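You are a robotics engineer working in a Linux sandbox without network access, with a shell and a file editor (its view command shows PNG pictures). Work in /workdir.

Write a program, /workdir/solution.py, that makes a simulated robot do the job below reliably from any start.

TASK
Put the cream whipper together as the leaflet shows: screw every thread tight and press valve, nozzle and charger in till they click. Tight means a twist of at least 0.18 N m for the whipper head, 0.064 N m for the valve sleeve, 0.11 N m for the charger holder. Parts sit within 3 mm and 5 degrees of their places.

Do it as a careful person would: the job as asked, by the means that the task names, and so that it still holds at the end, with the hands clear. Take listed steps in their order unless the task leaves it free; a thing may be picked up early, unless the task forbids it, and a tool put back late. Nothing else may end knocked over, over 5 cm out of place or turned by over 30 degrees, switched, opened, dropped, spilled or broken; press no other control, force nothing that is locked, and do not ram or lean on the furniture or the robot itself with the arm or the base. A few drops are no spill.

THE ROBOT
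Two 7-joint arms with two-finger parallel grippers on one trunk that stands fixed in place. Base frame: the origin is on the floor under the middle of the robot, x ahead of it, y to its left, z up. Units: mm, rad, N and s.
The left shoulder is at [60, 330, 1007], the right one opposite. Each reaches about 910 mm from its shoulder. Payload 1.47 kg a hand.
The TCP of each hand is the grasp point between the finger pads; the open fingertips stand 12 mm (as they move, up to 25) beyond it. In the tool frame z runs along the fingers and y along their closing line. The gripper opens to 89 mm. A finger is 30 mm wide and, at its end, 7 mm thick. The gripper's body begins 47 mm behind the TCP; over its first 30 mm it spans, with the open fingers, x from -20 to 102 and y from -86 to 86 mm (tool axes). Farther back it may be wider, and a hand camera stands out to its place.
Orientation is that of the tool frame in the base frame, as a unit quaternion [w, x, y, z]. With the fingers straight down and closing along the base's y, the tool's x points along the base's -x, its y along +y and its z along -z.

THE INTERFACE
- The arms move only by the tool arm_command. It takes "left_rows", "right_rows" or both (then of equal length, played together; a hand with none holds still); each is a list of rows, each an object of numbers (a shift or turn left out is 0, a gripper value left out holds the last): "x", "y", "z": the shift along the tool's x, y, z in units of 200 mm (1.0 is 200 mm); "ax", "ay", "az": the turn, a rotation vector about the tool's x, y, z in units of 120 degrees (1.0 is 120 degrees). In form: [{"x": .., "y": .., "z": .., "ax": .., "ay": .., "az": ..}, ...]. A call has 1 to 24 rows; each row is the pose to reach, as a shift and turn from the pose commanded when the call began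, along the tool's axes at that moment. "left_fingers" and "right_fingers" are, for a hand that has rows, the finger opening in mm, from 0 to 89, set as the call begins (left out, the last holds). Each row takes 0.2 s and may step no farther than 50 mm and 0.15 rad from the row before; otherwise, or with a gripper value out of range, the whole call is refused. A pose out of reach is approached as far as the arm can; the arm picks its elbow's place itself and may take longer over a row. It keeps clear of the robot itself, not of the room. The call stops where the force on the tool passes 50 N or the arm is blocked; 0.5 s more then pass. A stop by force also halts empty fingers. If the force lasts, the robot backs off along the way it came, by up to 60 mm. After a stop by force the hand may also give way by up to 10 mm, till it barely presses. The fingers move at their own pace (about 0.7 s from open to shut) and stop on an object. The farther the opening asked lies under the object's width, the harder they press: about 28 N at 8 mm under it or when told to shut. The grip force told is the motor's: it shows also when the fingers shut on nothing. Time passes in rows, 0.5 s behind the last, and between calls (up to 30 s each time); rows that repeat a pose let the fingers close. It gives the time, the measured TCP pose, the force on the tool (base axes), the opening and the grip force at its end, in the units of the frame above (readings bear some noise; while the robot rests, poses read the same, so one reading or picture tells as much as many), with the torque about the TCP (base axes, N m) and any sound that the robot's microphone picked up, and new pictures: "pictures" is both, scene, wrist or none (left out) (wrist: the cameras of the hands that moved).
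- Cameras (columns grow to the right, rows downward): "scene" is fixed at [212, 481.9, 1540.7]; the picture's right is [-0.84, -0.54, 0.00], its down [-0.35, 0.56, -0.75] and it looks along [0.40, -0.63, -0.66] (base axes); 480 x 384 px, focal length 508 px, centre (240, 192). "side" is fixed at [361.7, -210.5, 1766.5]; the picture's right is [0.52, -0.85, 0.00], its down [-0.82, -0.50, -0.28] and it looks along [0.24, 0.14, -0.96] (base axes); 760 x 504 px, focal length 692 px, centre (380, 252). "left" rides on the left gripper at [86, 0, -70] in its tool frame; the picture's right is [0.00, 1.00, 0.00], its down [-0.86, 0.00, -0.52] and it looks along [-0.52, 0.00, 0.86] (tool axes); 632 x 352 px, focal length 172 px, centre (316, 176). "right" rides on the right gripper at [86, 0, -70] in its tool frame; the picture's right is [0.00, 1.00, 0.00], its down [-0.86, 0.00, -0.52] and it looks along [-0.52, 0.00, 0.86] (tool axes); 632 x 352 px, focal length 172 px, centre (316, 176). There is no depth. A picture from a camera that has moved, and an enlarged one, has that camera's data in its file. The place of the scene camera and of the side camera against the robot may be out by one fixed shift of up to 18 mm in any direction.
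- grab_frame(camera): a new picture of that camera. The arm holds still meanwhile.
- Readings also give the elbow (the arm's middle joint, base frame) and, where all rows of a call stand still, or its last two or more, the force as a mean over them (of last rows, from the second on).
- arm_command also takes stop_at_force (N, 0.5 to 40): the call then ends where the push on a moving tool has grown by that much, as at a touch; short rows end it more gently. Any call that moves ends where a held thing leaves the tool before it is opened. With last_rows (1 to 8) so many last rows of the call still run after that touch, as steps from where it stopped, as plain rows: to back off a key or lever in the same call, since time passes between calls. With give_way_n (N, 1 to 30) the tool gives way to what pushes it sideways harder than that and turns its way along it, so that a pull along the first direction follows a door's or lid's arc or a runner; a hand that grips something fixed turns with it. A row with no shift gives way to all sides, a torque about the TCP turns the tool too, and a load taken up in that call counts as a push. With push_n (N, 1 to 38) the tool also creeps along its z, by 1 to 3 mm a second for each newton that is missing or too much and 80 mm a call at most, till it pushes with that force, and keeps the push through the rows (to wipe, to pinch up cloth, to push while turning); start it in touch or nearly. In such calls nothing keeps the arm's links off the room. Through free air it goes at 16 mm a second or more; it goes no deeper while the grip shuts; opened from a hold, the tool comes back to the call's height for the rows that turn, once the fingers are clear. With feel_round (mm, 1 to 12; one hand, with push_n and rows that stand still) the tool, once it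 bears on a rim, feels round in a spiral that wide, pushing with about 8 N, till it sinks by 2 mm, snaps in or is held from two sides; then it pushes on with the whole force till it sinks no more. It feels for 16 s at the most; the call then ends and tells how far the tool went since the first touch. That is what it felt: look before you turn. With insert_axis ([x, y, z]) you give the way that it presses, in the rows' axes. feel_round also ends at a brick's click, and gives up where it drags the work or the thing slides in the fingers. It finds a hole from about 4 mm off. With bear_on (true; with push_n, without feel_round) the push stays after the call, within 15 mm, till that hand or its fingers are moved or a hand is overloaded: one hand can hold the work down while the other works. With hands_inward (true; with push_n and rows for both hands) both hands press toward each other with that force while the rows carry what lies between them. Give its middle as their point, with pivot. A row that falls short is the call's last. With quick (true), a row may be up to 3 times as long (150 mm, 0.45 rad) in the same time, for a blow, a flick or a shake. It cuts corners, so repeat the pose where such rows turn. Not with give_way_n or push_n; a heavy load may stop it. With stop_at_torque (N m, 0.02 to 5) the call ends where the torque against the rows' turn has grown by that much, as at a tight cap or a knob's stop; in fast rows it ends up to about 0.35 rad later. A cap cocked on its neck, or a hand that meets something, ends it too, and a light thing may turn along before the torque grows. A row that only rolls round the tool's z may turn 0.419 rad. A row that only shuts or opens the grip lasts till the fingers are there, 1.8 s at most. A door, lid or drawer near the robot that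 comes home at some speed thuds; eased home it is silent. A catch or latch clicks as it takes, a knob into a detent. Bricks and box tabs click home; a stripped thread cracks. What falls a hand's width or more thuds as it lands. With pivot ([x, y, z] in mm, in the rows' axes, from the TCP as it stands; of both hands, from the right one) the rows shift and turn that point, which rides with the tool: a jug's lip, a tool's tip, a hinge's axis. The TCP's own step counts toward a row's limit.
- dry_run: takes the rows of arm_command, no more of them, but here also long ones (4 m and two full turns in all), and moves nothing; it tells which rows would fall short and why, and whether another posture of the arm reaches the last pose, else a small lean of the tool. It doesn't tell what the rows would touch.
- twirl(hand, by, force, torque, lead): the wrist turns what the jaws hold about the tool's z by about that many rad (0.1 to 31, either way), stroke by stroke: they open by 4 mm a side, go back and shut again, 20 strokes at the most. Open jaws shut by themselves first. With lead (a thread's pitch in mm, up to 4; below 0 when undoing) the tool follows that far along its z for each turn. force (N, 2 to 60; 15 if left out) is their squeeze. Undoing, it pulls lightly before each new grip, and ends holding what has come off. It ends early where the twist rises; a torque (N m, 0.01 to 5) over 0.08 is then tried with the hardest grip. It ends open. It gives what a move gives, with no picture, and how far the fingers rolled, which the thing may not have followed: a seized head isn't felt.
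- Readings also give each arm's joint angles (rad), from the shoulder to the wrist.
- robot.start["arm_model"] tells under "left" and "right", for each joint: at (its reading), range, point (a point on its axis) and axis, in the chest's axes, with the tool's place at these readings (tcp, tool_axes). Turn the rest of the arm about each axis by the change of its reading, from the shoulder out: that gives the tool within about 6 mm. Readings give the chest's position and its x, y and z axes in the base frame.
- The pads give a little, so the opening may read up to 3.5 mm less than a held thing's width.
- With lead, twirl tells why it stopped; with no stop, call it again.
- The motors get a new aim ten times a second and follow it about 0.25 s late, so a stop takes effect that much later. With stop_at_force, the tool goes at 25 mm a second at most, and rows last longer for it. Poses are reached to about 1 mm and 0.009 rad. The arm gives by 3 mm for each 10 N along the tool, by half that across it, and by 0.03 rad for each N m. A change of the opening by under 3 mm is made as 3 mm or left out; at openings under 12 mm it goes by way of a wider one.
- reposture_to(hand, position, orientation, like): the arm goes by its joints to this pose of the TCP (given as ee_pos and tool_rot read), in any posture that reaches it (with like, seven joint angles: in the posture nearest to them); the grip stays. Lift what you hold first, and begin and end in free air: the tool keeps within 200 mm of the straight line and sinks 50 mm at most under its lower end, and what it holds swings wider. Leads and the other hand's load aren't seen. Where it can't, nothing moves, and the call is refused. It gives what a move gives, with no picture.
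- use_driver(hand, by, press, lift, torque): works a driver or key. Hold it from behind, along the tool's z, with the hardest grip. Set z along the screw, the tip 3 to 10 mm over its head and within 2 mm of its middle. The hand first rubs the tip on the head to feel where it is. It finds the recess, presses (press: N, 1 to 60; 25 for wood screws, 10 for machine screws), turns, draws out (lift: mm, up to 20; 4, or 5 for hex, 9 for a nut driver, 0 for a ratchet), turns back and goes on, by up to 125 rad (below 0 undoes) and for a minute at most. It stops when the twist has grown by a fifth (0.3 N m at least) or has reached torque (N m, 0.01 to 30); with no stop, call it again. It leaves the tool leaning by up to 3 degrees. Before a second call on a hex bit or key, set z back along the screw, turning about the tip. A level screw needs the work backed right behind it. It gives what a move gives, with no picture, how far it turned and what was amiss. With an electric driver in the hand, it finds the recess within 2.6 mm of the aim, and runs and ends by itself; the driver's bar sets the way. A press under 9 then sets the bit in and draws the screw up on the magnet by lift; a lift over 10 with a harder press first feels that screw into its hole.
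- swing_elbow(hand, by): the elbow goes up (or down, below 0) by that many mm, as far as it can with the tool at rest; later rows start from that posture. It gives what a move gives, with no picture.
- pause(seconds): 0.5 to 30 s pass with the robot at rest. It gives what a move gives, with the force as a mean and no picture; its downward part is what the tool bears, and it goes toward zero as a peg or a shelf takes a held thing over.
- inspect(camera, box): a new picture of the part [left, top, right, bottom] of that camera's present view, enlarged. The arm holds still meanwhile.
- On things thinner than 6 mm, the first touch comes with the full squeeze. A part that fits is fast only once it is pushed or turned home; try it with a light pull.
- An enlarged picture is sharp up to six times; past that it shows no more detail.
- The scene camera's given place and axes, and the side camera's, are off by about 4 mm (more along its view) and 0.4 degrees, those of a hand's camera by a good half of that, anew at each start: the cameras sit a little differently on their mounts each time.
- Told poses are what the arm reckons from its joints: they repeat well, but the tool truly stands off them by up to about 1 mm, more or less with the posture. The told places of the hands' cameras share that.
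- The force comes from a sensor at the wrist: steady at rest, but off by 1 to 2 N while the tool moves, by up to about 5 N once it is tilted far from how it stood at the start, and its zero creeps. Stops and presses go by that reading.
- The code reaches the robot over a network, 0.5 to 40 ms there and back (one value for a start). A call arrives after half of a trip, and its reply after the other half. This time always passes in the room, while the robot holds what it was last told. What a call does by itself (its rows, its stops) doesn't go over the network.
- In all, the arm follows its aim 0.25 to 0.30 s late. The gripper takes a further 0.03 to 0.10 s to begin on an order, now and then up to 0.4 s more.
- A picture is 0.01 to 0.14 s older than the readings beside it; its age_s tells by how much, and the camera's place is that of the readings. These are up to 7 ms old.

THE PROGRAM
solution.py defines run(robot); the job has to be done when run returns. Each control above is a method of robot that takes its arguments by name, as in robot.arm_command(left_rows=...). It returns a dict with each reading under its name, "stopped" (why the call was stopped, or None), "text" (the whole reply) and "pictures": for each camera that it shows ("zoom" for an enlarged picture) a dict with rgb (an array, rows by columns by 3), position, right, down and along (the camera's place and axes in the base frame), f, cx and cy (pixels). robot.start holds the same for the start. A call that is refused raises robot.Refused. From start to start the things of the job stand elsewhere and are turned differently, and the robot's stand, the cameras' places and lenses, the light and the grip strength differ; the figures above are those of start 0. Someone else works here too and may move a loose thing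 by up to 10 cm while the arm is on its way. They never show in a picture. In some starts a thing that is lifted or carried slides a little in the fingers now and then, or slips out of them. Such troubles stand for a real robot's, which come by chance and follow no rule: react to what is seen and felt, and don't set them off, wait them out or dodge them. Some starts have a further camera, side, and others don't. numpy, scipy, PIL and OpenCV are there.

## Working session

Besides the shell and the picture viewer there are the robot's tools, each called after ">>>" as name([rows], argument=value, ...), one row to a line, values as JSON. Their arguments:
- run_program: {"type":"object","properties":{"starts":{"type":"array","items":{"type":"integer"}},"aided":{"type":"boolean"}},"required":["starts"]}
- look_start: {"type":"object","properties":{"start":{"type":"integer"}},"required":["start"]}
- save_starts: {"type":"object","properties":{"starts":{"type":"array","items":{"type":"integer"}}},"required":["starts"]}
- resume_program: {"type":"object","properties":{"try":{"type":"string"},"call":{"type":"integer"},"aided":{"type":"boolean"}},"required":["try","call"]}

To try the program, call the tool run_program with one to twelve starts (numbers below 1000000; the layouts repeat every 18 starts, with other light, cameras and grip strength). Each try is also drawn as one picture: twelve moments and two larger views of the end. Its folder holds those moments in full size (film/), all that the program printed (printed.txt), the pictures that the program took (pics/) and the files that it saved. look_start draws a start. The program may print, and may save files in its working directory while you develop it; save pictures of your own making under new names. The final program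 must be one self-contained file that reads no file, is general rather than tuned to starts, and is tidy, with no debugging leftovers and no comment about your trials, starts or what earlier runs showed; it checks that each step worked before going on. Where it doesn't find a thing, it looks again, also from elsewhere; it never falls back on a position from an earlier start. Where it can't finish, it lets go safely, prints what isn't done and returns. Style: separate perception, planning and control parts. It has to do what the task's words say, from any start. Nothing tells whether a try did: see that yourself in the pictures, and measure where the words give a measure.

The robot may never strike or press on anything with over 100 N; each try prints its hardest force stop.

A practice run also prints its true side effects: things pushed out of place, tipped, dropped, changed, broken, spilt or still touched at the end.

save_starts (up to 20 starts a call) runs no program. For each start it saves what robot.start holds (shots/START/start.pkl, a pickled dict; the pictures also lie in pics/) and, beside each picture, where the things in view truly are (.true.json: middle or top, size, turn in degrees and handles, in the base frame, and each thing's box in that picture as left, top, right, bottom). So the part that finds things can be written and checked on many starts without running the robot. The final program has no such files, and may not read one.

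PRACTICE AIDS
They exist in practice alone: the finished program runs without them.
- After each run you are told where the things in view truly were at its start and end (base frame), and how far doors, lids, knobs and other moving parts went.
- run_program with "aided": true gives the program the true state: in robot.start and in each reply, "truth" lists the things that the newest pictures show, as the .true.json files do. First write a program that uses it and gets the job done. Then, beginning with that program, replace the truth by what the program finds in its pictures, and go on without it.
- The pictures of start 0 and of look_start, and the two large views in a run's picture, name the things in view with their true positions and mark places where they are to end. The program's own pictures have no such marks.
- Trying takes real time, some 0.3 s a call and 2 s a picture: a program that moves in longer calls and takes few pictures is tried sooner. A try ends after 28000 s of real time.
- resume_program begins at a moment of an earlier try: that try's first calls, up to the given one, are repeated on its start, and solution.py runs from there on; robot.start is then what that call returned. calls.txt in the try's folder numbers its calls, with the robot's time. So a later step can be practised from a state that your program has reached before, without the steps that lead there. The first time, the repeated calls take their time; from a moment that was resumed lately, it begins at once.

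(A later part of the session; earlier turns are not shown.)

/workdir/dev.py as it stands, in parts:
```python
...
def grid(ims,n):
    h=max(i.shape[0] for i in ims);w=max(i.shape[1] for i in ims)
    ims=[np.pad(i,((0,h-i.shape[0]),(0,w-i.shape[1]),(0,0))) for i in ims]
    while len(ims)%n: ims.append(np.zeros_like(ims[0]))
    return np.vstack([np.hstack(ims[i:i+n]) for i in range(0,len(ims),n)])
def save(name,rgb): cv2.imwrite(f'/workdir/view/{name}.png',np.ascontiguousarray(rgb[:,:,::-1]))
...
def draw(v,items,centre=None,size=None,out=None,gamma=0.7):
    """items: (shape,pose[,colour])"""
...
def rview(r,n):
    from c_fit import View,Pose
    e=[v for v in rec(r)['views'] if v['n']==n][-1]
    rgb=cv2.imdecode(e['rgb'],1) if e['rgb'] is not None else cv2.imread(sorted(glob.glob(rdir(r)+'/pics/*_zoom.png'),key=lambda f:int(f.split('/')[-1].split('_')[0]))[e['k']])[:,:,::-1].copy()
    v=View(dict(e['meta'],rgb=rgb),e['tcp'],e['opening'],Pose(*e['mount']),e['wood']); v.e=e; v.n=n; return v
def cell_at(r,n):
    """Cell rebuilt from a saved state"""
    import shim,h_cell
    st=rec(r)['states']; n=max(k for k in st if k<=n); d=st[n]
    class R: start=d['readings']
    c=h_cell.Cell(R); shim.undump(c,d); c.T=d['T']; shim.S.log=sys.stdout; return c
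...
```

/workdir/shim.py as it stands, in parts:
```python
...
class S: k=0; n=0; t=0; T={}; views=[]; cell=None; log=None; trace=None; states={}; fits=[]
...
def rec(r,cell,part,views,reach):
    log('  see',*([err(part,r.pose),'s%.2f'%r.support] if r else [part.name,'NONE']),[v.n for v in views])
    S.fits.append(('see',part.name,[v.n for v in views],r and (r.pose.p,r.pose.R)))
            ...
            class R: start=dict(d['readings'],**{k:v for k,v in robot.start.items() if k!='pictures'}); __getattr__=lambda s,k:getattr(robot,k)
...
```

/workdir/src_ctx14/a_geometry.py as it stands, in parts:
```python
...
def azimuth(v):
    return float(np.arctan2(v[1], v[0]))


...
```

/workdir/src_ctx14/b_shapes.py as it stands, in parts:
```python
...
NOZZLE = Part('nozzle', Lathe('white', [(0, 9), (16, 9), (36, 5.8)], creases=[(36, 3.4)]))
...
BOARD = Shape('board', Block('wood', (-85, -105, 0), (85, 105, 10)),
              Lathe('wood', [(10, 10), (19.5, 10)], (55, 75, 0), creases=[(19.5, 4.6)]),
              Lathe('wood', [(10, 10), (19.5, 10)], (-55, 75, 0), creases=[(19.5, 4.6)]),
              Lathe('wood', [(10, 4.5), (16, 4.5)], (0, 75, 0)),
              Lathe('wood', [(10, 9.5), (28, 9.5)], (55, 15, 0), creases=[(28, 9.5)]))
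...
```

```bash
cd /workdir && cat src/i_handle.py
```

```text
from h_cell import *
# ---8<---
# ============================================================================ planning: laying the parts out

Relay = namedtuple('Relay', 'part arm purpose grasp rest')
FAIR_COST = 1.8


def is_on_whipper(cell, part):
    """Whether the part whose turn it is stands on its seat."""
    return part is cell.loose()[0] and cell.is_on_seat(part, cell.poses[part])


def is_placed(cell):
    """Whether the bottle stands where the whipper is to be built; once begun, it stays where it is."""
    return len(cell.fitted) > 1 or np.linalg.norm(cell.poses[BOTTLE].p - cell.site.place) < SITE_TOLERANCE


def crowds_site(cell, part):
    return clearance(cell.poses[part](part.skin), 0.0, crowding(cell.site)) < 8.0


def fitting_planner(cell, part, *without):
    """The right arm's planner, and the whipper's pose, for the time when a part's turn has come."""
    whipper = cell.poses[BOTTLE] if cell.steadying or HEAD in cell.fitted else Pose(cell.site.place, rot_z(WHIPPER_YAW))
    if HEAD not in cell.fitted:
        whipper = Pose(whipper.p, rot_z(WHIPPER_YAW))
    built = [(earlier, whipper * SEATS[earlier].place) for earlier in PARTS[:PARTS.index(part)]]
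    left = cell.left.body() if cell.steadying else cell.site.body
    obstacles = cell.obstacles(part, *cell.fitted, *without) + built + left
    return Planner(cell.right.kinematics, cell.room, obstacles), whipper


def fitting_grasp(cell, part):
    """The best grasp by which the right hand can take a part and fit it when its turn has come, or None."""
    planner, whipper = fitting_planner(cell, part, *PARTS[:PARTS.index(part)])
    pose = cell.poses[part]
    grasps = itertools.islice(planner.grasps(part, pose, 'fit', cell.failed_grasps[part]), 8)
    return next((grasp for grasp in grasps if planner.fitting_pose(load_of(part, pose, grasp), whipper)), None)


def staging_place(cell, arm, load, near, worst=10.0):
    """Where an arm can lay its load for the right hand to take; failing that, where the right hand can fetch it."""
    part, planner = load.part, cell.planner(arm, load.part)
    obstacles = cell.obstacles(part) + crowding(cell.site)
    for taker in (fitting_planner(cell, part)[0], cell.planner(cell.right, part)):
        for rest in resting_places(part, near, cell.room, cell.board, obstacles):
            fresh = all(np.linalg.norm(rest(part.middle) - place) > 15.0 for place in cell.used_places[part])
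            if fresh and planner.release(load, rest, worst) and taker.takes_easily(part, rest):
                return rest
    return None


def plan_relay(cell, part, arms, purpose='move'):
    """The best way to lay a part somewhere handier, or None."""
    pose, plans, worst = cell.poses[part], [], 25.0 if purpose == 'free' else 10.0
    for arm in arms:
        grasps = cell.planner(arm, part).grasps(part, pose, purpose, cell.failed_grasps[part])
        for grasp in itertools.islice(grasps, 3):
            rest = staging_place(cell, arm, load_of(part, pose, grasp), pose(part.middle), worst)
            if rest:
                plans.append(Relay(part, arm, purpose, grasp, rest))
                break
        if plans and plans[0].grasp.cost < 1.0:
            break
    return min(plans, key=lambda plan: plan.grasp.cost, default=None)


def hindering(cell, part, arms):
    """The few neighbours without which a part could be got at."""
    pose = cell.poses[part]
    gaps = {other: clearance(pose(part.skin), 0.0, [(other, cell.poses[other])])
            for other in cell.loose() if other is not part and not is_on_whipper(cell, other)}
    near = sorted((other for other in gaps if gaps[other] < 24.0), key=gaps.get)
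    for count, arm in itertools.product(range(1, len(near) + 1), arms):
        if next(cell.planner(arm, part, *near[:count]).grasps(part, pose, 'move'), None):
            return near[:count][::-1]
    return []


def next_relay(cell, parts, arms):
    """The relay that is due so that the parts can be fitted, if any, and the parts that can't be got at."""
    stuck = []
    for part in parts:
        grasp = None if crowds_site(cell, part) and not cell.steadying else fitting_grasp(cell, part)
        if grasp is None or grasp.cost > FAIR_COST:
            plan = plan_relay(cell, part, arms)
            if plan and (grasp is None or plan.grasp.cost + 1.0 < grasp.cost):
                return plan, []
            stuck += [part] if grasp is None else []
    plans = (plan_relay(cell, other, arms) for part in stuck for other in hindering(cell, part, arms))
    return next(filter(None, plans), None), stuck


# ============================================================================ control: picking and placing

def squeeze(part):
    """The opening to ask for to hold a part, even if it turns in the fingers: the soft seal has to be squashed."""
    return 23.5 if part is SEAL else 2 * GRIP_ZONES[part].radius - 10.0


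def pick(cell, arm, part, grasp, views):
    """Take a part, after a last look from just before it, and lift it a little."""
    cell.failed_grasps[part].append(grasp.tool)
    arm.spread(grasp.opening)
    cell.travel(arm, grasp.tool * Pose([0, 0, -APPROACH]))
    before = cell.poses[part]
    confirm(cell, arm, part, views)
    pose, anchor = cell.poses[part], GRIP_ZONES[part].height * UP
    swing = rot_z(turn_vector(pose.R @ before.R.T)[2])
    tool = grasp.tool.turned(swing, before(anchor)).shifted((pose(anchor) - before(anchor)) * [1, 1, 0])
    arm.go(tool * Pose([0, 0, 8.0 - APPROACH]))
    if arm.touch(tool, 5.0, 3.0) > 2.0:
        cell.doubt_neighbours(part)
        raise Setback(f'the fingers met something on their way to the {part.name}')
    arm.grip(squeeze(part))
    if not arm.has_hold() or arm.opening > grasp.width + 3.5:
        arm.grip(grasp.opening)
        cell.doubt(part)
        raise Setback(f'the fingers did not close on the {part.name}')
    cell.failed_grasps[part].pop()
    cell.empty_places[part].clear()
    cell.attempts[part] = 0
    cell.fast.discard(part)
    arm.load = load_of(part, cell.poses.pop(part), grasp._replace(tool=arm.pose))
    arm.go(arm.aim.shifted(lift_of(part) * UP), 8.0)


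def let_go(cell, arm, opening):
    """Open the fingers and draw the hand back."""
    part, pose = arm.load.part, arm.pose * arm.load.held
    arm.load = None
    cell.note(part, pose)
    arm.grip(opening)
    arm.go(arm.aim * Pose([0, 0, -APPROACH]), 12.0)


def put_down(cell, arm, rest):
    part = arm.load.part
    cell.used_places[part].append(rest(part.middle))
    cell.examined.discard(part)
    release = cell.planner(arm).release(arm.load, rest, np.inf)
    if release is None:
        raise Setback(f'the {part.name} cannot be laid down there')
    cell.travel(arm, release.tool.shifted(lift_of(part) * UP))
    arm.touch(release.tool, 3.0, 2.0)
    let_go(cell, arm, release.opening)
    cell.note(part, rest)


def put_away(cell, arm):
    """Set the bottle upright at its site, or lay any other load where it is handy."""
    part, pose = arm.load.part, arm.pose * arm.load.held
    if part is BOTTLE:
        rests = (Pose(cell.site.place, rot_z(yaw) @ align(pose.z, UP) @ pose.R) for yaw in sorted(wrap(TURNS), key=abs))
        rest = next((rest for rest in rests if cell.planner(arm).release(arm.load, rest)), None)
    else:
        rest = staging_place(cell, arm, arm.load, pose.p) or staging_place(cell, arm, arm.load, pose.p, np.inf)
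    if rest is None:
        raise Setback(f'there is no place to lay the {part.name} down')
    put_down(cell, arm, rest)


def relay(cell, plan):
    part, arm = plan.part, plan.arm
    views = examine(cell, part, arm)
    plan = plan_relay(cell, part, [arm], plan.purpose)
    if plan:
        pick(cell, arm, part, plan.grasp, views)
        put_down(cell, arm, plan.rest)


def move_bottle(cell):
    arm, views = cell.right, examine(cell, BOTTLE, cell.right)
    grasp = next(cell.planner(arm, BOTTLE).grasps(BOTTLE, cell.poses[BOTTLE], 'move', cell.failed_grasps[BOTTLE]), None)
    if grasp is None:
        raise Setback('the bottle cannot be grasped')
    pick(cell, arm, BOTTLE, grasp, views)
    put_away(cell, arm)


def steady_bottle(cell):
    """Close the left hand round the bottle, while the right hand's camera watches that it stays where it is."""
    left, right = cell.left, cell.right
    sight_whipper(cell, examine(cell, BOTTLE, right))
    if not is_placed(cell):
        return
    place = cell.poses[BOTTLE].p
    site = site_at(place, Planner(left.kinematics, cell.room, cell.obstacles(*cell.fitted)))
    watch = site and Planner(right.kinematics, cell.room, cell.obstacles() + site.body).viewpoint(
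        place + 90.0 * UP, 70.0, heading(-np.pi / 2), (260.0, 320.0, 400.0), right.missed_goals)
    if not watch:
        cell.examined.clear()
        raise Setback('the left hand cannot get at the bottle')
    cell.travel(right, watch)
    left.spread(85.0)
    path = hold_path(site.hold)
    left.reposture(path[0])
    cell.site, cell.steadying = site, True
    try:
        left.go(path[1])
        left.go(path[2])
        view = right.look(place + 70.0 * UP, 400.0)
        if sight_whipper(cell, [view]) < 0.2 or np.linalg.norm(cell.poses[BOTTLE].p - place) > 3.0:
            raise Setback('the bottle has moved')
        if left.touch(site.hold, 3.0, 4.0) > 4.0:
            raise Setback('the left hand met something on its way to the bottle')
        left.grip(45.0)
        if abs(left.opening - 2 * BOTTLE.radius) > 4.0:
            raise Setback('the left hand did not close on the bottle')
    except Setback:
        cell.unsteady()
        raise


def shift_whipper(cell, part):
    """Carry the whipper a little way off with the left hand, from a part that lies too close to it to be grasped."""
    steady_bottle(cell)
    if not cell.steadying:
        return
    left, planner = cell.left, Planner(cell.left.kinematics, cell.room, cell.obstacles(*cell.fitted))
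    try:
        cell.park(cell.right)
        site = site_away_from(cell.poses[part](part.middle), cell.site, planner)
        if site is None:
            cell.doubt(part)
            raise Setback(f'the whipper cannot be moved away from the {part.name}')
        shift = site.place - cell.site.place
        left.go(left.aim.shifted(7.0 * UP), 2.0)
        left.move(site.hold.shifted(7.0 * UP), 4.0)
        left.touch(Pose(np.r_[left.aim.p[:2], site.hold.p[2] - 1.0], site.hold.R), 4.0, 1.5)
        cell.site = site
        cell.note(BOTTLE, cell.poses[BOTTLE].shifted(shift))
    finally:
        cell.unsteady()
    cell.examined.discard(part)
    examine(cell, BOTTLE)


def lay_out(cell):
    """One step toward having the bottle at its site in the left hand, and every part where the right hand gets it."""
    lying = [part for part in cell.loose() if not is_on_whipper(cell, part)]
    if cell.site is None:
        left = Planner(cell.left.kinematics, cell.room, [(BOARD, cell.board)])
        cell.site = choose_site(left, cell.board, [(part, cell.poses[part]) for part in lying])
        if cell.site is None:
            raise Setback('there is no place at which to build the whipper')
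    placed, arms = is_placed(cell), [cell.right, cell.left]
    plan, stuck = next_relay(cell, [part for part in lying if placed or crowds_site(cell, part)], arms)
    cornered = placed and not plan and lying and lying[0] in stuck
    if cornered:
        plan = plan_relay(cell, lying[0], arms, 'free')
    if plan:
        relay(cell, plan)
    elif not placed:
        move_bottle(cell)
    elif cornered and clearance(cell.poses[lying[0]](lying[0].skin), 0.0, [(BOTTLE, cell.poses[BOTTLE])]) < 28.0:
        shift_whipper(cell, lying[0])
    elif cornered:
        cell.doubt(lying[0])
        raise Setback(f'the {lying[0].name} cannot be grasped')
    else:
        steady_bottle(cell)
```

```bash
cd /workdir && cat src/f_plan.py
```

```text
from e_kinematics import *
# ---8<---
# ============================================================================ planning: grasps, routes and places

Grip = namedtuple('Grip', 'frame width offsets depths cost')
Grasp = namedtuple('Grasp', 'tool opening width cost')
Load = namedtuple('Load', 'part held width')
GripZone = namedtuple('GripZone', 'height radius depths fitting_offsets other_offsets')
GRIP_ZONES = {
    BOTTLE: GripZone(135.0, 21.0, (16.0, 12.0), (0.0,), ()),
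    SEAL: GripZone(7.0, 21.0, (3.5, 2.0), (0.0,), (-6.0, 6.0)),
    HEAD: GripZone(28.0, 28.0, (20.0, 15.0, 11.0), (0.0,), (-6.0, 6.0)),
    VALVE: GripZone(16.0, 6.8, (5.3, 4.2, 3.2), (-11.5, -13.0), (0.0, -6.0, 6.0, 12.0)),
    SLEEVE: GripZone(14.0, 11.0, (9.0, 7.0, 5.0, 3.5), (-11.5, -15.0), (0.0, -6.0, 7.0, 14.0)),
    NOZZLE: GripZone(9.0, 9.0, (7.3, 5.5, 3.8), (-9.0, -12.0), (0.0, -5.0, 6.0, 12.0)),
    CHARGER: GripZone(36.0, 9.0, (7.3, 5.5, 3.8), (0.0, 6.0, -7.0, -14.0), (14.0, 21.0, -21.0)),
    HOLDER: GripZone(37.0, 13.4, (11.0, 8.0, 5.5, 3.8), (-8.0, 0.0, 7.0, -16.0, -23.0), (16.0, 24.0))}
SIDE_GRIP = np.array([[0.0, 0.0, -1.0], [0.0, 1.0, 0.0], [1.0, 0.0, 0.0]])
APPROACH = 45.0
WHIPPER_YAW = np.radians(-95.0)


def load_of(part, pose, grasp):
    """How a part will sit in the hand once the fingers have centred it and squared it."""
    held = grasp.tool.inverse() * pose
    by_its_ends = abs(held.z[1]) > 0.7
    anchor = part.middle if by_its_ends else GRIP_ZONES[part].height * UP
    held = held.turned(align(held.z, held.z * ([0, 1, 0] if by_its_ends else [1, 0, 1])), held(anchor))
    return Load(part, held.shifted([0.0, -held(anchor)[1], 0.0]), grasp.width)


def lift_of(part):
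    return {BOTTLE: 14.0, HEAD: 28.0}.get(part, 24.0)


def lookout(part, tool):
    """Above and behind the pose that fits a part: the camera sees both the part and its seat."""
    behind = 90.0 * tool.z if part in SLENDER else 60.0 * tool.R[:, 0]
    return tool.shifted((SEATS[part].entry + 16.0) * UP - behind * [1, 1, 0])


class Planner:
    """Plans for one arm among obstacles."""

    def __init__(self, kinematics, room, obstacles):
        self.kinematics, self.room = kinematics, room
        self.obstacles = [(room, Pose([0, 0, 0]))] + list(obstacles)

    def gap(self, tools, opening, load=None, also=()):
        """The room around the hand and its load at each of several poses."""
        hand = gripper(opening)
        points, margins = hand.skin, hand.margins
        if load:
            skin = load.held(load.part.skin[::3])
            points, margins = np.vstack([points, skin]), np.r_[margins, np.zeros(len(skin))]
        return clearance(np.array([tool(points) for tool in tools]), margins, self.obstacles + list(also))

    def posture(self, tool, slack=6.0):
        """Joint angles that reach a pose with the arm clear of things, or None."""
        joints = self.kinematics.inverse(tool, slack)
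        if joints is None:
            return None
        _, elbow, wrist, end = self.kinematics.links(joints)
        line = np.vstack([np.linspace(elbow, wrist, 8), np.linspace((elbow + wrist) / 2, end, 5)])
        return joints if clearance(line, LINK_RADIUS, self.obstacles) > 5.0 else None

    def reaches(self, tool, back=APPROACH, slack=6.0):
        """Whether the arm reaches a pose straight from some way behind it, with some slack before it is stretched."""
        near = self.posture(tool, slack)
        far = self.posture(tool * Pose([0, 0, -back]), slack) if back and near is not None else near
        return far is not None and np.abs(near - far).max() < 0.6 and abs(near[6]) < 2.85 and near[5] > 0

    # ------------------------------------------------------------------------ grasps

    @staticmethod
    def side_grips(part, pose, purpose):
        """Grips whose closing line crosses the part's axis."""
        zone, for_fitting = GRIP_ZONES[part], purpose == 'fit'
        offsets = zone.fitting_offsets if for_fitting else sorted(zone.fitting_offsets + zone.other_offsets, key=abs)
        spins = np.arange(0.0, 2 * np.pi, np.radians(7.5)) + azimuth(UP @ pose.R)
        pitches = np.arange(-180.0, 180.0, 7.5)
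        if for_fitting:
            pitches = np.array([0, -5, 5, -10, 10, -15, 15, -22] if part in SLENDER else [-90, -97, -83, -105, -75, -68])
        if part not in SLENDER:
            spins, pitches = spins[::2], pitches[np.abs(pitches + 90) < (25 if part is BOTTLE else 46)]
        pitches = np.radians(pitches)
        axes = pose.R @ np.array([rot_z(spin) for spin in spins]) @ SIDE_GRIP
        axes = axes[:, None] @ np.array([rot_y(pitch) for pitch in pitches])
        lean, slope = np.arccos(np.clip(-axes[..., 2, 2], -1, 1)), np.abs(np.arcsin(np.clip(axes[..., 2, 1], -1, 1)))
        skew = np.abs(wrap(2 * pitches + (0.0 if part in SLENDER else np.pi))) / 2
        awkward = on_end(part, pose) or purpose == 'free'
        steepest, depths = (54, zone.depths + (1.0, -1.5)) if awkward else (36, zone.depths)
        good = (lean < np.radians(steepest)) & (slope < np.radians(23))
        return [Grip(Pose(pose(zone.height * UP), R), 2 * zone.radius, offsets, depths, cost)
                for R, cost in zip(axes[good], (2.0 * lean + 4.0 * slope + 2.0 * skew)[good])]

    @staticmethod
    def righting_grips(part, pose, purpose):
        """Slanting grips of an overturned part, by which it can be turned toward upright; to free it, any across it."""
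        grips, leans = [], np.outer([70, 60, 50, 42] + [30, 15, 0] * (purpose == 'free'), [1, -1]).ravel()
        for closing, lean in itertools.product(pose(circle(1.0, 0.25)) - pose.p, np.radians(leans)):
            along = turn(lean * closing) @ unit(closing[2] * closing - UP)
            frame = Pose(pose(part.middle), np.stack([np.cross(closing, along), closing, along], 1))
            if abs(closing[2]) < 0.3 and (purpose == 'free' or -along @ pose.z > pose.z[2]):
                cost = 2.0 * angle_between(-along, pose.z) + 4.0 * abs(closing[2])
                grips.append(Grip(frame, 2 * part.radius, (0.0, 7.0, -7.0, 12.0, -12.0), (10.0, 5.0, 2.5, 1.0), cost))
        return grips

    @staticmethod
    def pinch_grips(part, pose, step):
        """Grips of a lying part between its ends or, with the closing line turned in steps, between two corners."""
        grips, skin, normal = [], pose(part.surface(1.5)), unit(UP - pose.z[2] * pose.z)
        for skew, lean in itertools.product(np.arange(0.0, 360.0, step), (0, 12, -12, 20, -20, 28, -28, 36, -36)):
            closing = turn(np.radians(skew) * normal) @ pose.z
            along = turn(np.radians(lean) * closing) @ unit(closing[2] * closing - UP)
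            R, reach = np.stack([np.cross(closing, along), closing, along], 1), skin @ closing
            a, b = (skin[np.abs(reach - end) < 0.3].mean(axis=0) for end in (reach.min(), reach.max()))
            aside, width, deeper = np.abs((b - a) @ R)
            offsets = [offset for offset in (0.0, -6.0, 6.0, -10.0, 10.0, -12.5, 12.5) if abs(offset) + aside / 2 < 13.0]
            if offsets and aside < 0.6 * width:
                depths = deeper / 2 + np.array([part.radius - 2.5, 3.0, 1.0])
                cost = 1.0 + 2.0 * np.radians(abs(lean)) + 4.0 * aside / width
                grips.append(Grip(Pose((a + b) / 2, R), width, offsets, depths, cost))
        return grips

    def is_open(self, grasp, part, pose, spare):
        """Whether the open hand gets to a grasp with room to spare on both sides of the fingers."""
        path = [grasp.tool * Pose([0, 0, -back]) for back in (0.0, 15.0, APPROACH)]
        return (self.gap(path, grasp.opening + 2 * spare).min() > 1.0
                and self.gap(path, grasp.opening, also=[(part, pose)]).min() > 1.0
                and self.gap([grasp.tool.shifted(lift_of(part) * UP)], grasp.width)[0] > 1.0)

    def grasps(self, part, pose, purpose, failed=()):
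        """Grasps of a part that are free and within reach, the best first; those like failed ones come later.

        The purpose is to 'fit' the part, to 'move' it or, with any hold that may do, to 'free' it from a corner.
        """
        grips, options = self.side_grips(part, pose, purpose), []
        if part in SLENDER and purpose != 'fit' and abs(pose.z[2]) < 0.4:
            grips += self.pinch_grips(part, pose, 15.0 if purpose == 'free' else 180.0)
        if overturned(part, pose):
            grips = [] if purpose == 'fit' else self.righting_grips(part, pose, purpose)
        for frame, width, offsets, depths, cost in grips:
            if self.reaches(frame * Pose([-offsets[0], 0.0, -18.0])):
                cost += 0.1 * abs(wrap(azimuth(frame.R[:, 0]) - azimuth(frame.p - self.kinematics.shoulder)))
                for (i, offset), (j, depth) in itertools.product(enumerate(offsets), enumerate(depths)):
                    tool = frame * Pose([-offset, 0.0, depth - finger_tip(width)])
                    doubt = sum(np.linalg.norm(tool.p - old.p) < 5.0 and np.trace(tool.R.T @ old.R) > 2.97
                                for old in failed)
                    mark = cost + 0.25 * i + 0.35 * j + 1.5 * ramp(depth, 3.0, -1.5) + doubt
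                    options += [(Grasp(tool, width + 2 * gap, width, mark + extra), spare)
                                for gap, spare, extra in ((6.5, 2.0, 0.0), (4.0, 1.5, 0.3), (2.5, 0.3, 1.0))]
        done = set()
        for grasp, spare in sorted(options, key=lambda option: option[0].cost):
            if grasp.tool in done or self.gap([grasp.tool], grasp.width)[0] < 1.0:
                done.add(grasp.tool)
            elif self.is_open(grasp, part, pose, spare) and self.reaches(grasp.tool):
                done.add(grasp.tool)
                yield grasp

    def takes_easily(self, part, rest):
        """Whether a part resting there could be taken for fitting from straight above, with room to spare."""
        zone = GRIP_ZONES[part]
        bearings = [azimuth(rest.z)] if part in SLENDER else azimuth(rest.R[:, 1]) + np.array([0.0, np.pi])
        for R in map(tool_axes, bearings):
            back = [zone.fitting_offsets[0], 0.0, finger_tip(2 * zone.radius) - zone.depths[-1]]
            tool = Pose(rest(zone.height * UP) - R @ back, R)
            path = [tool * Pose([0, 0, -lift]) for lift in (8.0, APPROACH + 25.0)]
            if self.reaches(tool, APPROACH + 25.0, 25.0) and self.gap(path, 2 * zone.radius + 22.0).min() > 8.0:
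                return True
        return False

    def release(self, load, rest, worst=10.0):
        """The gentlest way to lay a load down in a resting pose, or None; its cost is about how far the load falls.

        A load that sits too far askew in the fingers is set on its edge, to settle by itself.
        """
        exact, opening, skin = rest * load.held.inverse(), min(load.width + 12.0, 89.0), load.part.skin
        if load.part in SLENDER:
            exact = exact.turned(turn(rest.z * np.arctan2(np.cross(UP, exact.z) @ rest.z, -exact.z[2])), rest.p)
        lean = turn_vector(align(exact.z, -UP))
        for limit, penalty in ((1.25 if load.part is HEAD else 0.8, 0.0), (0.4, 11.0), (0.0, 11.0)):
            tool = exact.turned(turn(max(np.linalg.norm(lean) - limit, 0.0) * unit(lean)), rest(load.part.middle))
            tool = tool.shifted((rest(skin)[:, 2].min() - (tool * load.held)(skin)[:, 2].min()) * UP)
            heights = [height for height in (0.7, 3.0, 6.0, 10.0, 14.0, 19.0) if height + penalty <= worst]
            for height in heights if heights and self.reaches(tool) else ():
                raised = tool.shifted(height * UP)
                if min(self.gap([raised], width)[0] for width in (load.width, opening + 4.0)) > 1.2:
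                    return Grasp(raised, opening, load.width, height + penalty)
        return None

    def fitting_pose(self, load, whipper):
        """The tool's pose that holds its load at its seat, or None."""
        part, held = load.part, load.held
        upright = align(held.z, UP)
        if part is HEAD:
            bearing = azimuth(upright[:, 1]) + np.pi / 2 + WHIPPER_YAW + 0.15 - azimuth(upright @ held.R[:, 0])
        else:
            bearing = azimuth(-whipper.R[:, 0]) if part in SLENDER else 0.7
        for turned in np.radians([0.0, -12.0, 12.0, -25.0, 25.0, -40.0, 40.0]):
            R = rot_z(bearing + turned - np.pi / 2 - azimuth(upright[:, 1])) @ upright
            tool = Pose(whipper(SEATS[part].place.p) - R @ held.p, R)
            lowest = tool.shifted((7.0 if part in (SEAL, HEAD) else 0.0) * UP)  # these two are let go above their seats
            watch = lookout(part, tool)
            if (self.reaches(tool, 0.0) and self.reaches(watch, 0.0) and self.gap([watch], load.width, load)[0] > 10.0
                    and min(self.gap([lowest], load.width + extra)[0] for extra in (0.0, 12.0)) > 0.5):
                return tool
        return None

    # ------------------------------------------------------------------------ looking

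    def viewpoint(self, target, size, aside, distances, shunned):
        """A pose from which the camera sees a thing of some size from above and somewhat aside, or None."""
        radial = azimuth(target - self.kinematics.shoulder)
        tries = itertools.product(distances, (1.0, 0.5), (0.15, 0.5, -0.15), (0.3, 0.65, 0.0), (0.0, 0.9, -0.9))
        for distance, share, short, lean, twist in tries:
            ray = unit(UP + share * aside - short * heading(radial))
            R = tool_axes(radial + twist, lean)
            tool = Pose(target + distance * ray - R @ CAMERA_MOUNT.p, R)
            seen = (tool * CAMERA_MOUNT).local(target)
            sight = target + np.arange(size + 20.0, distance, 15.0)[:, None] * ray
            if (-0.7 < seen[1] / seen[2] < -0.05 and abs(seen[0] / seen[2]) < 0.9 and self.reaches(tool, 0.0)
                    and all(np.linalg.norm(tool.p - pose.p) > 70.0 for pose in shunned)
                    and clearance(sight, 12.0, self.obstacles) > 0
                    and all(self.gap([tool], opening)[0] > 15.0 for opening in (89.0, 45.0, 0.0))):
                return tool
        return None

    # ------------------------------------------------------------------------ routes

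    def stance(self, tool, joints):
        """A pose as place, lean and bearing; the bearing counts on from where the wrist can turn."""
        lean = turn_vector(align(-UP, tool.z))
        usual = azimuth(tool.p - self.kinematics.shoulder) - joints[6] * self.kinematics.signs[6]
        return np.r_[tool.p, lean, usual + wrap(azimuth(turn(-lean) @ tool.R[:, 0]) - usual)]

    @staticmethod
    def leg(start, end, step):
        """The poses between two stances."""
        span = end - start
        count = int(np.ceil(max(np.linalg.norm(span[:3]) / step, (np.linalg.norm(span[3:6]) + abs(span[6])) / 0.14, 1)))
        stances = start + np.arange(1, count + 1)[:, None] / count * span
        return [Pose(s[:3], turn(s[3:6]) @ tool_axes(s[6])) for s in stances]

    def waypoints(self, start, goal):
        """Stances through which a route may lead."""
        low, high = sorted((start[2], goal[2]))
        across = np.arange(min(start[1], goal[1]) - 110.0, max(start[1], goal[1]) + 130.0, 70.0)
        places = [start[:2], goal[:2], *itertools.product(self.room.front + np.arange(-40.0, 290.0, 40.0), across)]
        heights = np.unique(np.round([low, low + 28.0, low + 75.0, high + 20.0, max(high + 70.0, 1070.0)]))
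        turns = np.unique(np.round([start[3:], goal[3:], np.r_[0, 0, 0, goal[6]], np.r_[0, 0, 0, start[6]]], 2), axis=0)
        return np.array([np.r_[place, height, axes] for place in places for height in heights for axes in turns])

    def route(self, tool, joints, goal, opening, load=None):
        """Legs, as pairs of stances, from a pose to a goal; a load is kept low and over the table. None if no way."""
        final = self.kinematics.inverse(goal)
        if final is None or self.gap([goal], opening, load)[0] < -2.0:
            return None
        # The head is gripped so deep that it can slide far down and still be dragged along: it gets room for that.
        sags = (0.0, 15.0) if load and load.part is HEAD else (0.0,)

        def gaps(poses):
            return np.array([self.gap([pose.shifted(-sag * UP) for pose in poses], opening, load) for sag in sags])

        nodes = np.array([self.stance(tool, joints), self.stance(goal, final)])
        ends, end_margins = nodes[:, :3], np.minimum(gaps([tool, goal]) - 0.7, 9.0)

        def are_clear(poses):
            near_end = np.linalg.norm(np.array([pose.p for pose in poses])[:, None] - ends, axis=-1) < 70.0
            return gaps(poses) > np.where(near_end, end_margins[:, None], 9.0).min(axis=-1)

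        def is_free(a, b):
            poses = self.leg(a, b, 14.0)
            if not (are_clear(poses[::-4]).all() and are_clear(poses).all()):
                return False
            postures = [self.posture(pose, 1.0) for pose in poses[::-2]]
            return all(q is not None and q[5] > 0 for q in postures) and np.all(np.abs(np.diff(postures, axis=0)) < 0.9)

        if (not load or abs(goal.p[2] - tool.p[2]) < 30.0) and is_free(*nodes):
            return [nodes]
        nodes = np.vstack([nodes, self.waypoints(*nodes)])
        span = nodes[:, None].astype(np.float32) - nodes[None].astype(np.float32)
        cost = np.linalg.norm(span[..., :3], axis=-1) + 70.0 * np.linalg.norm(span[..., 3:], axis=-1)
        risk = 1 + (nodes[:, 2] - nodes[:, 2].min()) / 50.0 + 6.0 * ramp(self.room.inset(nodes), 50.0, 0.0)
        careful = load and shortest_way(nodes, cost * (risk[:, None] + risk[None]) / 2 + 60.0, is_free)
        return careful or shortest_way(nodes, cost + 60.0, is_free)


def shortest_way(nodes, cost, is_free):
    """The cheapest chain of free legs from the first node to the second; legs are checked only when they count."""
    usable, queue, reached = {1: True}, [(cost[0, 1], 0.0, 0, None)], {}
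    for _ in range(6000):
        if not queue:
            break
        _, spent, node, parent = heapq.heappop(queue)
        if node in reached:
            continue
        if parent is not None:
            if node not in usable:
                usable[node] = is_free(nodes[node], nodes[node])
            if not (usable[node] and is_free(nodes[parent], nodes[node])):
                continue
        reached[node] = parent
        if node == 1:
            legs = []
            while reached[node] is not None:
                legs.insert(0, nodes[[reached[node], node]])
                node = reached[node]
            return legs
        for other in [1, *np.argsort(cost[node] + 1.3 * cost[:, 1])]:
            if other not in reached and usable.get(other, True):
                total = spent + cost[node, other]
                heapq.heappush(queue, (total + (other != 1) * 1.3 * cost[other, 1], total, other, node))
    return None


Site = namedtuple('Site', 'place hold body')
HOLD_APPROACH = 75.0
SITE_TOLERANCE = 10.0


def hold_pose(place, bearing):
    """The left hand round the bottle's waist, leaning down, with its camera underneath."""
    R = tool_axes(bearing, np.radians(68.0), np.pi)
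    return Pose(np.r_[place[:2], TABLE + 89.0] - 13.0 * R[:, 2], R)


def hold_path(hold):
    """From free air down to the hold."""
    far = hold * Pose([0, 0, -190.0])
    return [far.shifted(80.0 * UP), far, hold * Pose([0, 0, -HOLD_APPROACH]), hold]


def site_for(place, hold, left):
    """The site at which the left arm's planner steadies a bottle by some hold, or None if it cannot get there."""
    path = hold_path(hold)
    postures = [left.posture(tool, 8.0) for tool in path]
    if (all(q is not None and q[5] < 0 for q in postures) and np.ptp([q[6] for q in postures]) < 1.0
            and left.gap(path, 85.0).min() > 2.0):
        return Site(np.r_[place[:2], TABLE], hold, arm_body(left.kinematics, postures[-1], hold, 62.0, ARM_BERTH + 12.0))
    return None


def site_at(place, left):
    """The best way to steady a bottle at a place, or None."""
    bearings = azimuth(place - left.kinematics.shoulder) + np.radians([12.0, 18.0, -12.0, 24.0, -18.0])
    return next(filter(None, (site_for(place, hold_pose(place, bearing), left) for bearing in bearings)), None)


def is_well_in_reach(place, left):
    """Whether a bottle can be steadied even if it ends up somewhat off a place."""
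    return all(site_at(place + shift, left) for shift in SITE_TOLERANCE * circle(1.0, 1.0))


def site_away_from(point, site, left):
    """A site near by, farther from a point, to which the left hand can carry the whipper low over the table; or None."""
    away = unit((site.place - point) * [1, 1, 0])
    for shift in (60.0 * rot_z(angle) @ away for angle in np.radians([0, 20, -20, 40, -40, 60, -60, 80, -80, 95, -95])):
        path = np.array([BOTTLE.skin + site.place + share * shift + 5.0 * UP for share in (0.15, 0.3, 0.6, 1.0)])
        if 70.0 < (site.place + shift)[0] - left.room.front < 175.0 and clearance(path, 0.0, left.obstacles).min() > -1.0:
            moved = site_for(site.place + shift, site.hold.shifted(shift), left)
            if moved and is_well_in_reach(moved.place, left):
                return moved
    return None


def crowding(site):
    """The room that the bottle, the hand that steadies it and the hand that works on it take up."""
    column = Shape('column', Lathe('steel', [(0, 52), (140, 52)]))
    return site.body[:1] + [(gripper(85.0), site.hold * Pose([0, 0, -HOLD_APPROACH])), (column, Pose(site.place))]


def choose_site(left, board, parts):
    """Where to build the whipper: on the bare table, well within the left arm's reach, in the way of few parts."""
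    room, options = left.room, []
    for inset, y in itertools.product(np.arange(85.0, 170.0, 15.0), np.arange(-440.0, -150.0, 15.0)):
        site = site_at(np.array([room.front + inset, y, TABLE]), left)
        if site and clearance(BOTTLE.skin + site.place, 0.0, [(BOARD, board)]) > 2 * SITE_TOLERANCE:
            gaps = np.array([clearance(pose(part.skin), 0.0, crowding(site)) for part, pose in parts])
            cost = 2.0 * np.sum(gaps < 8.0) + np.sum(1 - np.clip(gaps, 0, 30) / 30) + abs(inset - 125.0) / 30.0 + y / 120.0
            options.append((cost, site))
    sites = (site for _, site in sorted(options, key=lambda option: option[0]))
    return next((site for site in sites if is_well_in_reach(site.place, left)), None)


def resting_places(part, near, room, board, obstacles):
    """Free level resting poses for a part, on the table or the board, the nearest first."""
    grid = level_grid((room.front + 150.0, room.left - 420.0), (130.0, 400.0), 20.0, TABLE).reshape(-1, 3)
    options = []
    for yaw in np.radians([0.0, 45.0, 90.0, -45.0, -90.0, 135.0]):
        R = align(UP, heading(yaw)) if part in SLENDER else rot_z(yaw - np.pi / 2)
        rest = Pose(part.radius * UP - R @ part.middle if part in SLENDER else 0 * UP, R)
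        skins = grid[:, None] + rest(part.surface(12.0))
        beyond_board = np.max(np.abs(board.local(skins)[..., :2]) - BOARD.solids[0].half[:2], axis=-1)
        on_board, inset = beyond_board.max(axis=1) < -12.0, room.inset(skins).min(axis=1)
        gap = clearance(skins + (10.0 * on_board[:, None, None] + 14.0) * UP, 0.0, obstacles)
        apart = clearance(skins, 0.0, [(shape, pose) for shape, pose in obstacles if shape in PARTS])
        good = (on_board | (beyond_board.min(axis=1) > 15.0)) & (inset > 28.0) & (gap > 13.0) & (apart > 26.0)
        risk = np.linalg.norm(grid - near, axis=1) + 200.0 * ramp(inset, 80.0, 25.0) + 60.0 * on_board + 10.0 * abs(yaw)
        options += [(risk[i], rest.shifted(grid[i] + 10.0 * on_board[i] * UP)) for i in np.flatnonzero(good)]
    return [rest for _, rest in sorted(options, key=lambda option: option[0])]
```

```bash
cd /workdir && cat > t.py <<'EOF'
from dev import *
import shim
from i_handle import *
r='070_start439'
c=cell_at(r,141)
print(c.board.p, azimuth(c.board.R[:,0]), BOARD.solids[0].half)
print({k:v for k,v in c.T.items() if 'board' in k} if isinstance(c.T,dict) else c.T)
print([v['n'] for v in rec(r)['views']])
ims=[]
for n in (133,136,139,158):
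    v=rview(r,n)
    ims.append(draw(v,[(BOARD,c.board),(NOZZLE,c.poses[NOZZLE])],centre=c.poses[NOZZLE].p,size=min(v.rgb.shape[:2])*1.0,out=500))
save('a',grid(ims,2))
EOF
python t.py
```

```text
[596.8 178.7 780. ] 0.002875681292810933 [ 85. 105.   5.]
{'board': {'name': 'whipper parts board', 'centre': [595.0, 175.0, 794.0], 'size': [210.0, 170.0, 28.0], 'yaw': -90.0, 'tilt': 0, 'foot_top_z': [780.0, 808.0], 'n': 128}}
[3, 4, 5, 16, 27, 29, 32, 34, 36, 38, 40, 43, 45, 47, 49, 52, 54, 57, 59, 61, 63, 65, 68, 84, 85, 86, 88, 90, 93, 107, 109, 111, 113, 116, 126, 128, 133, 136, 139, 148, 150, 152, 154, 158, 163, 165, 167, 170, 173, 179, 181, 186, 189, 192]
```

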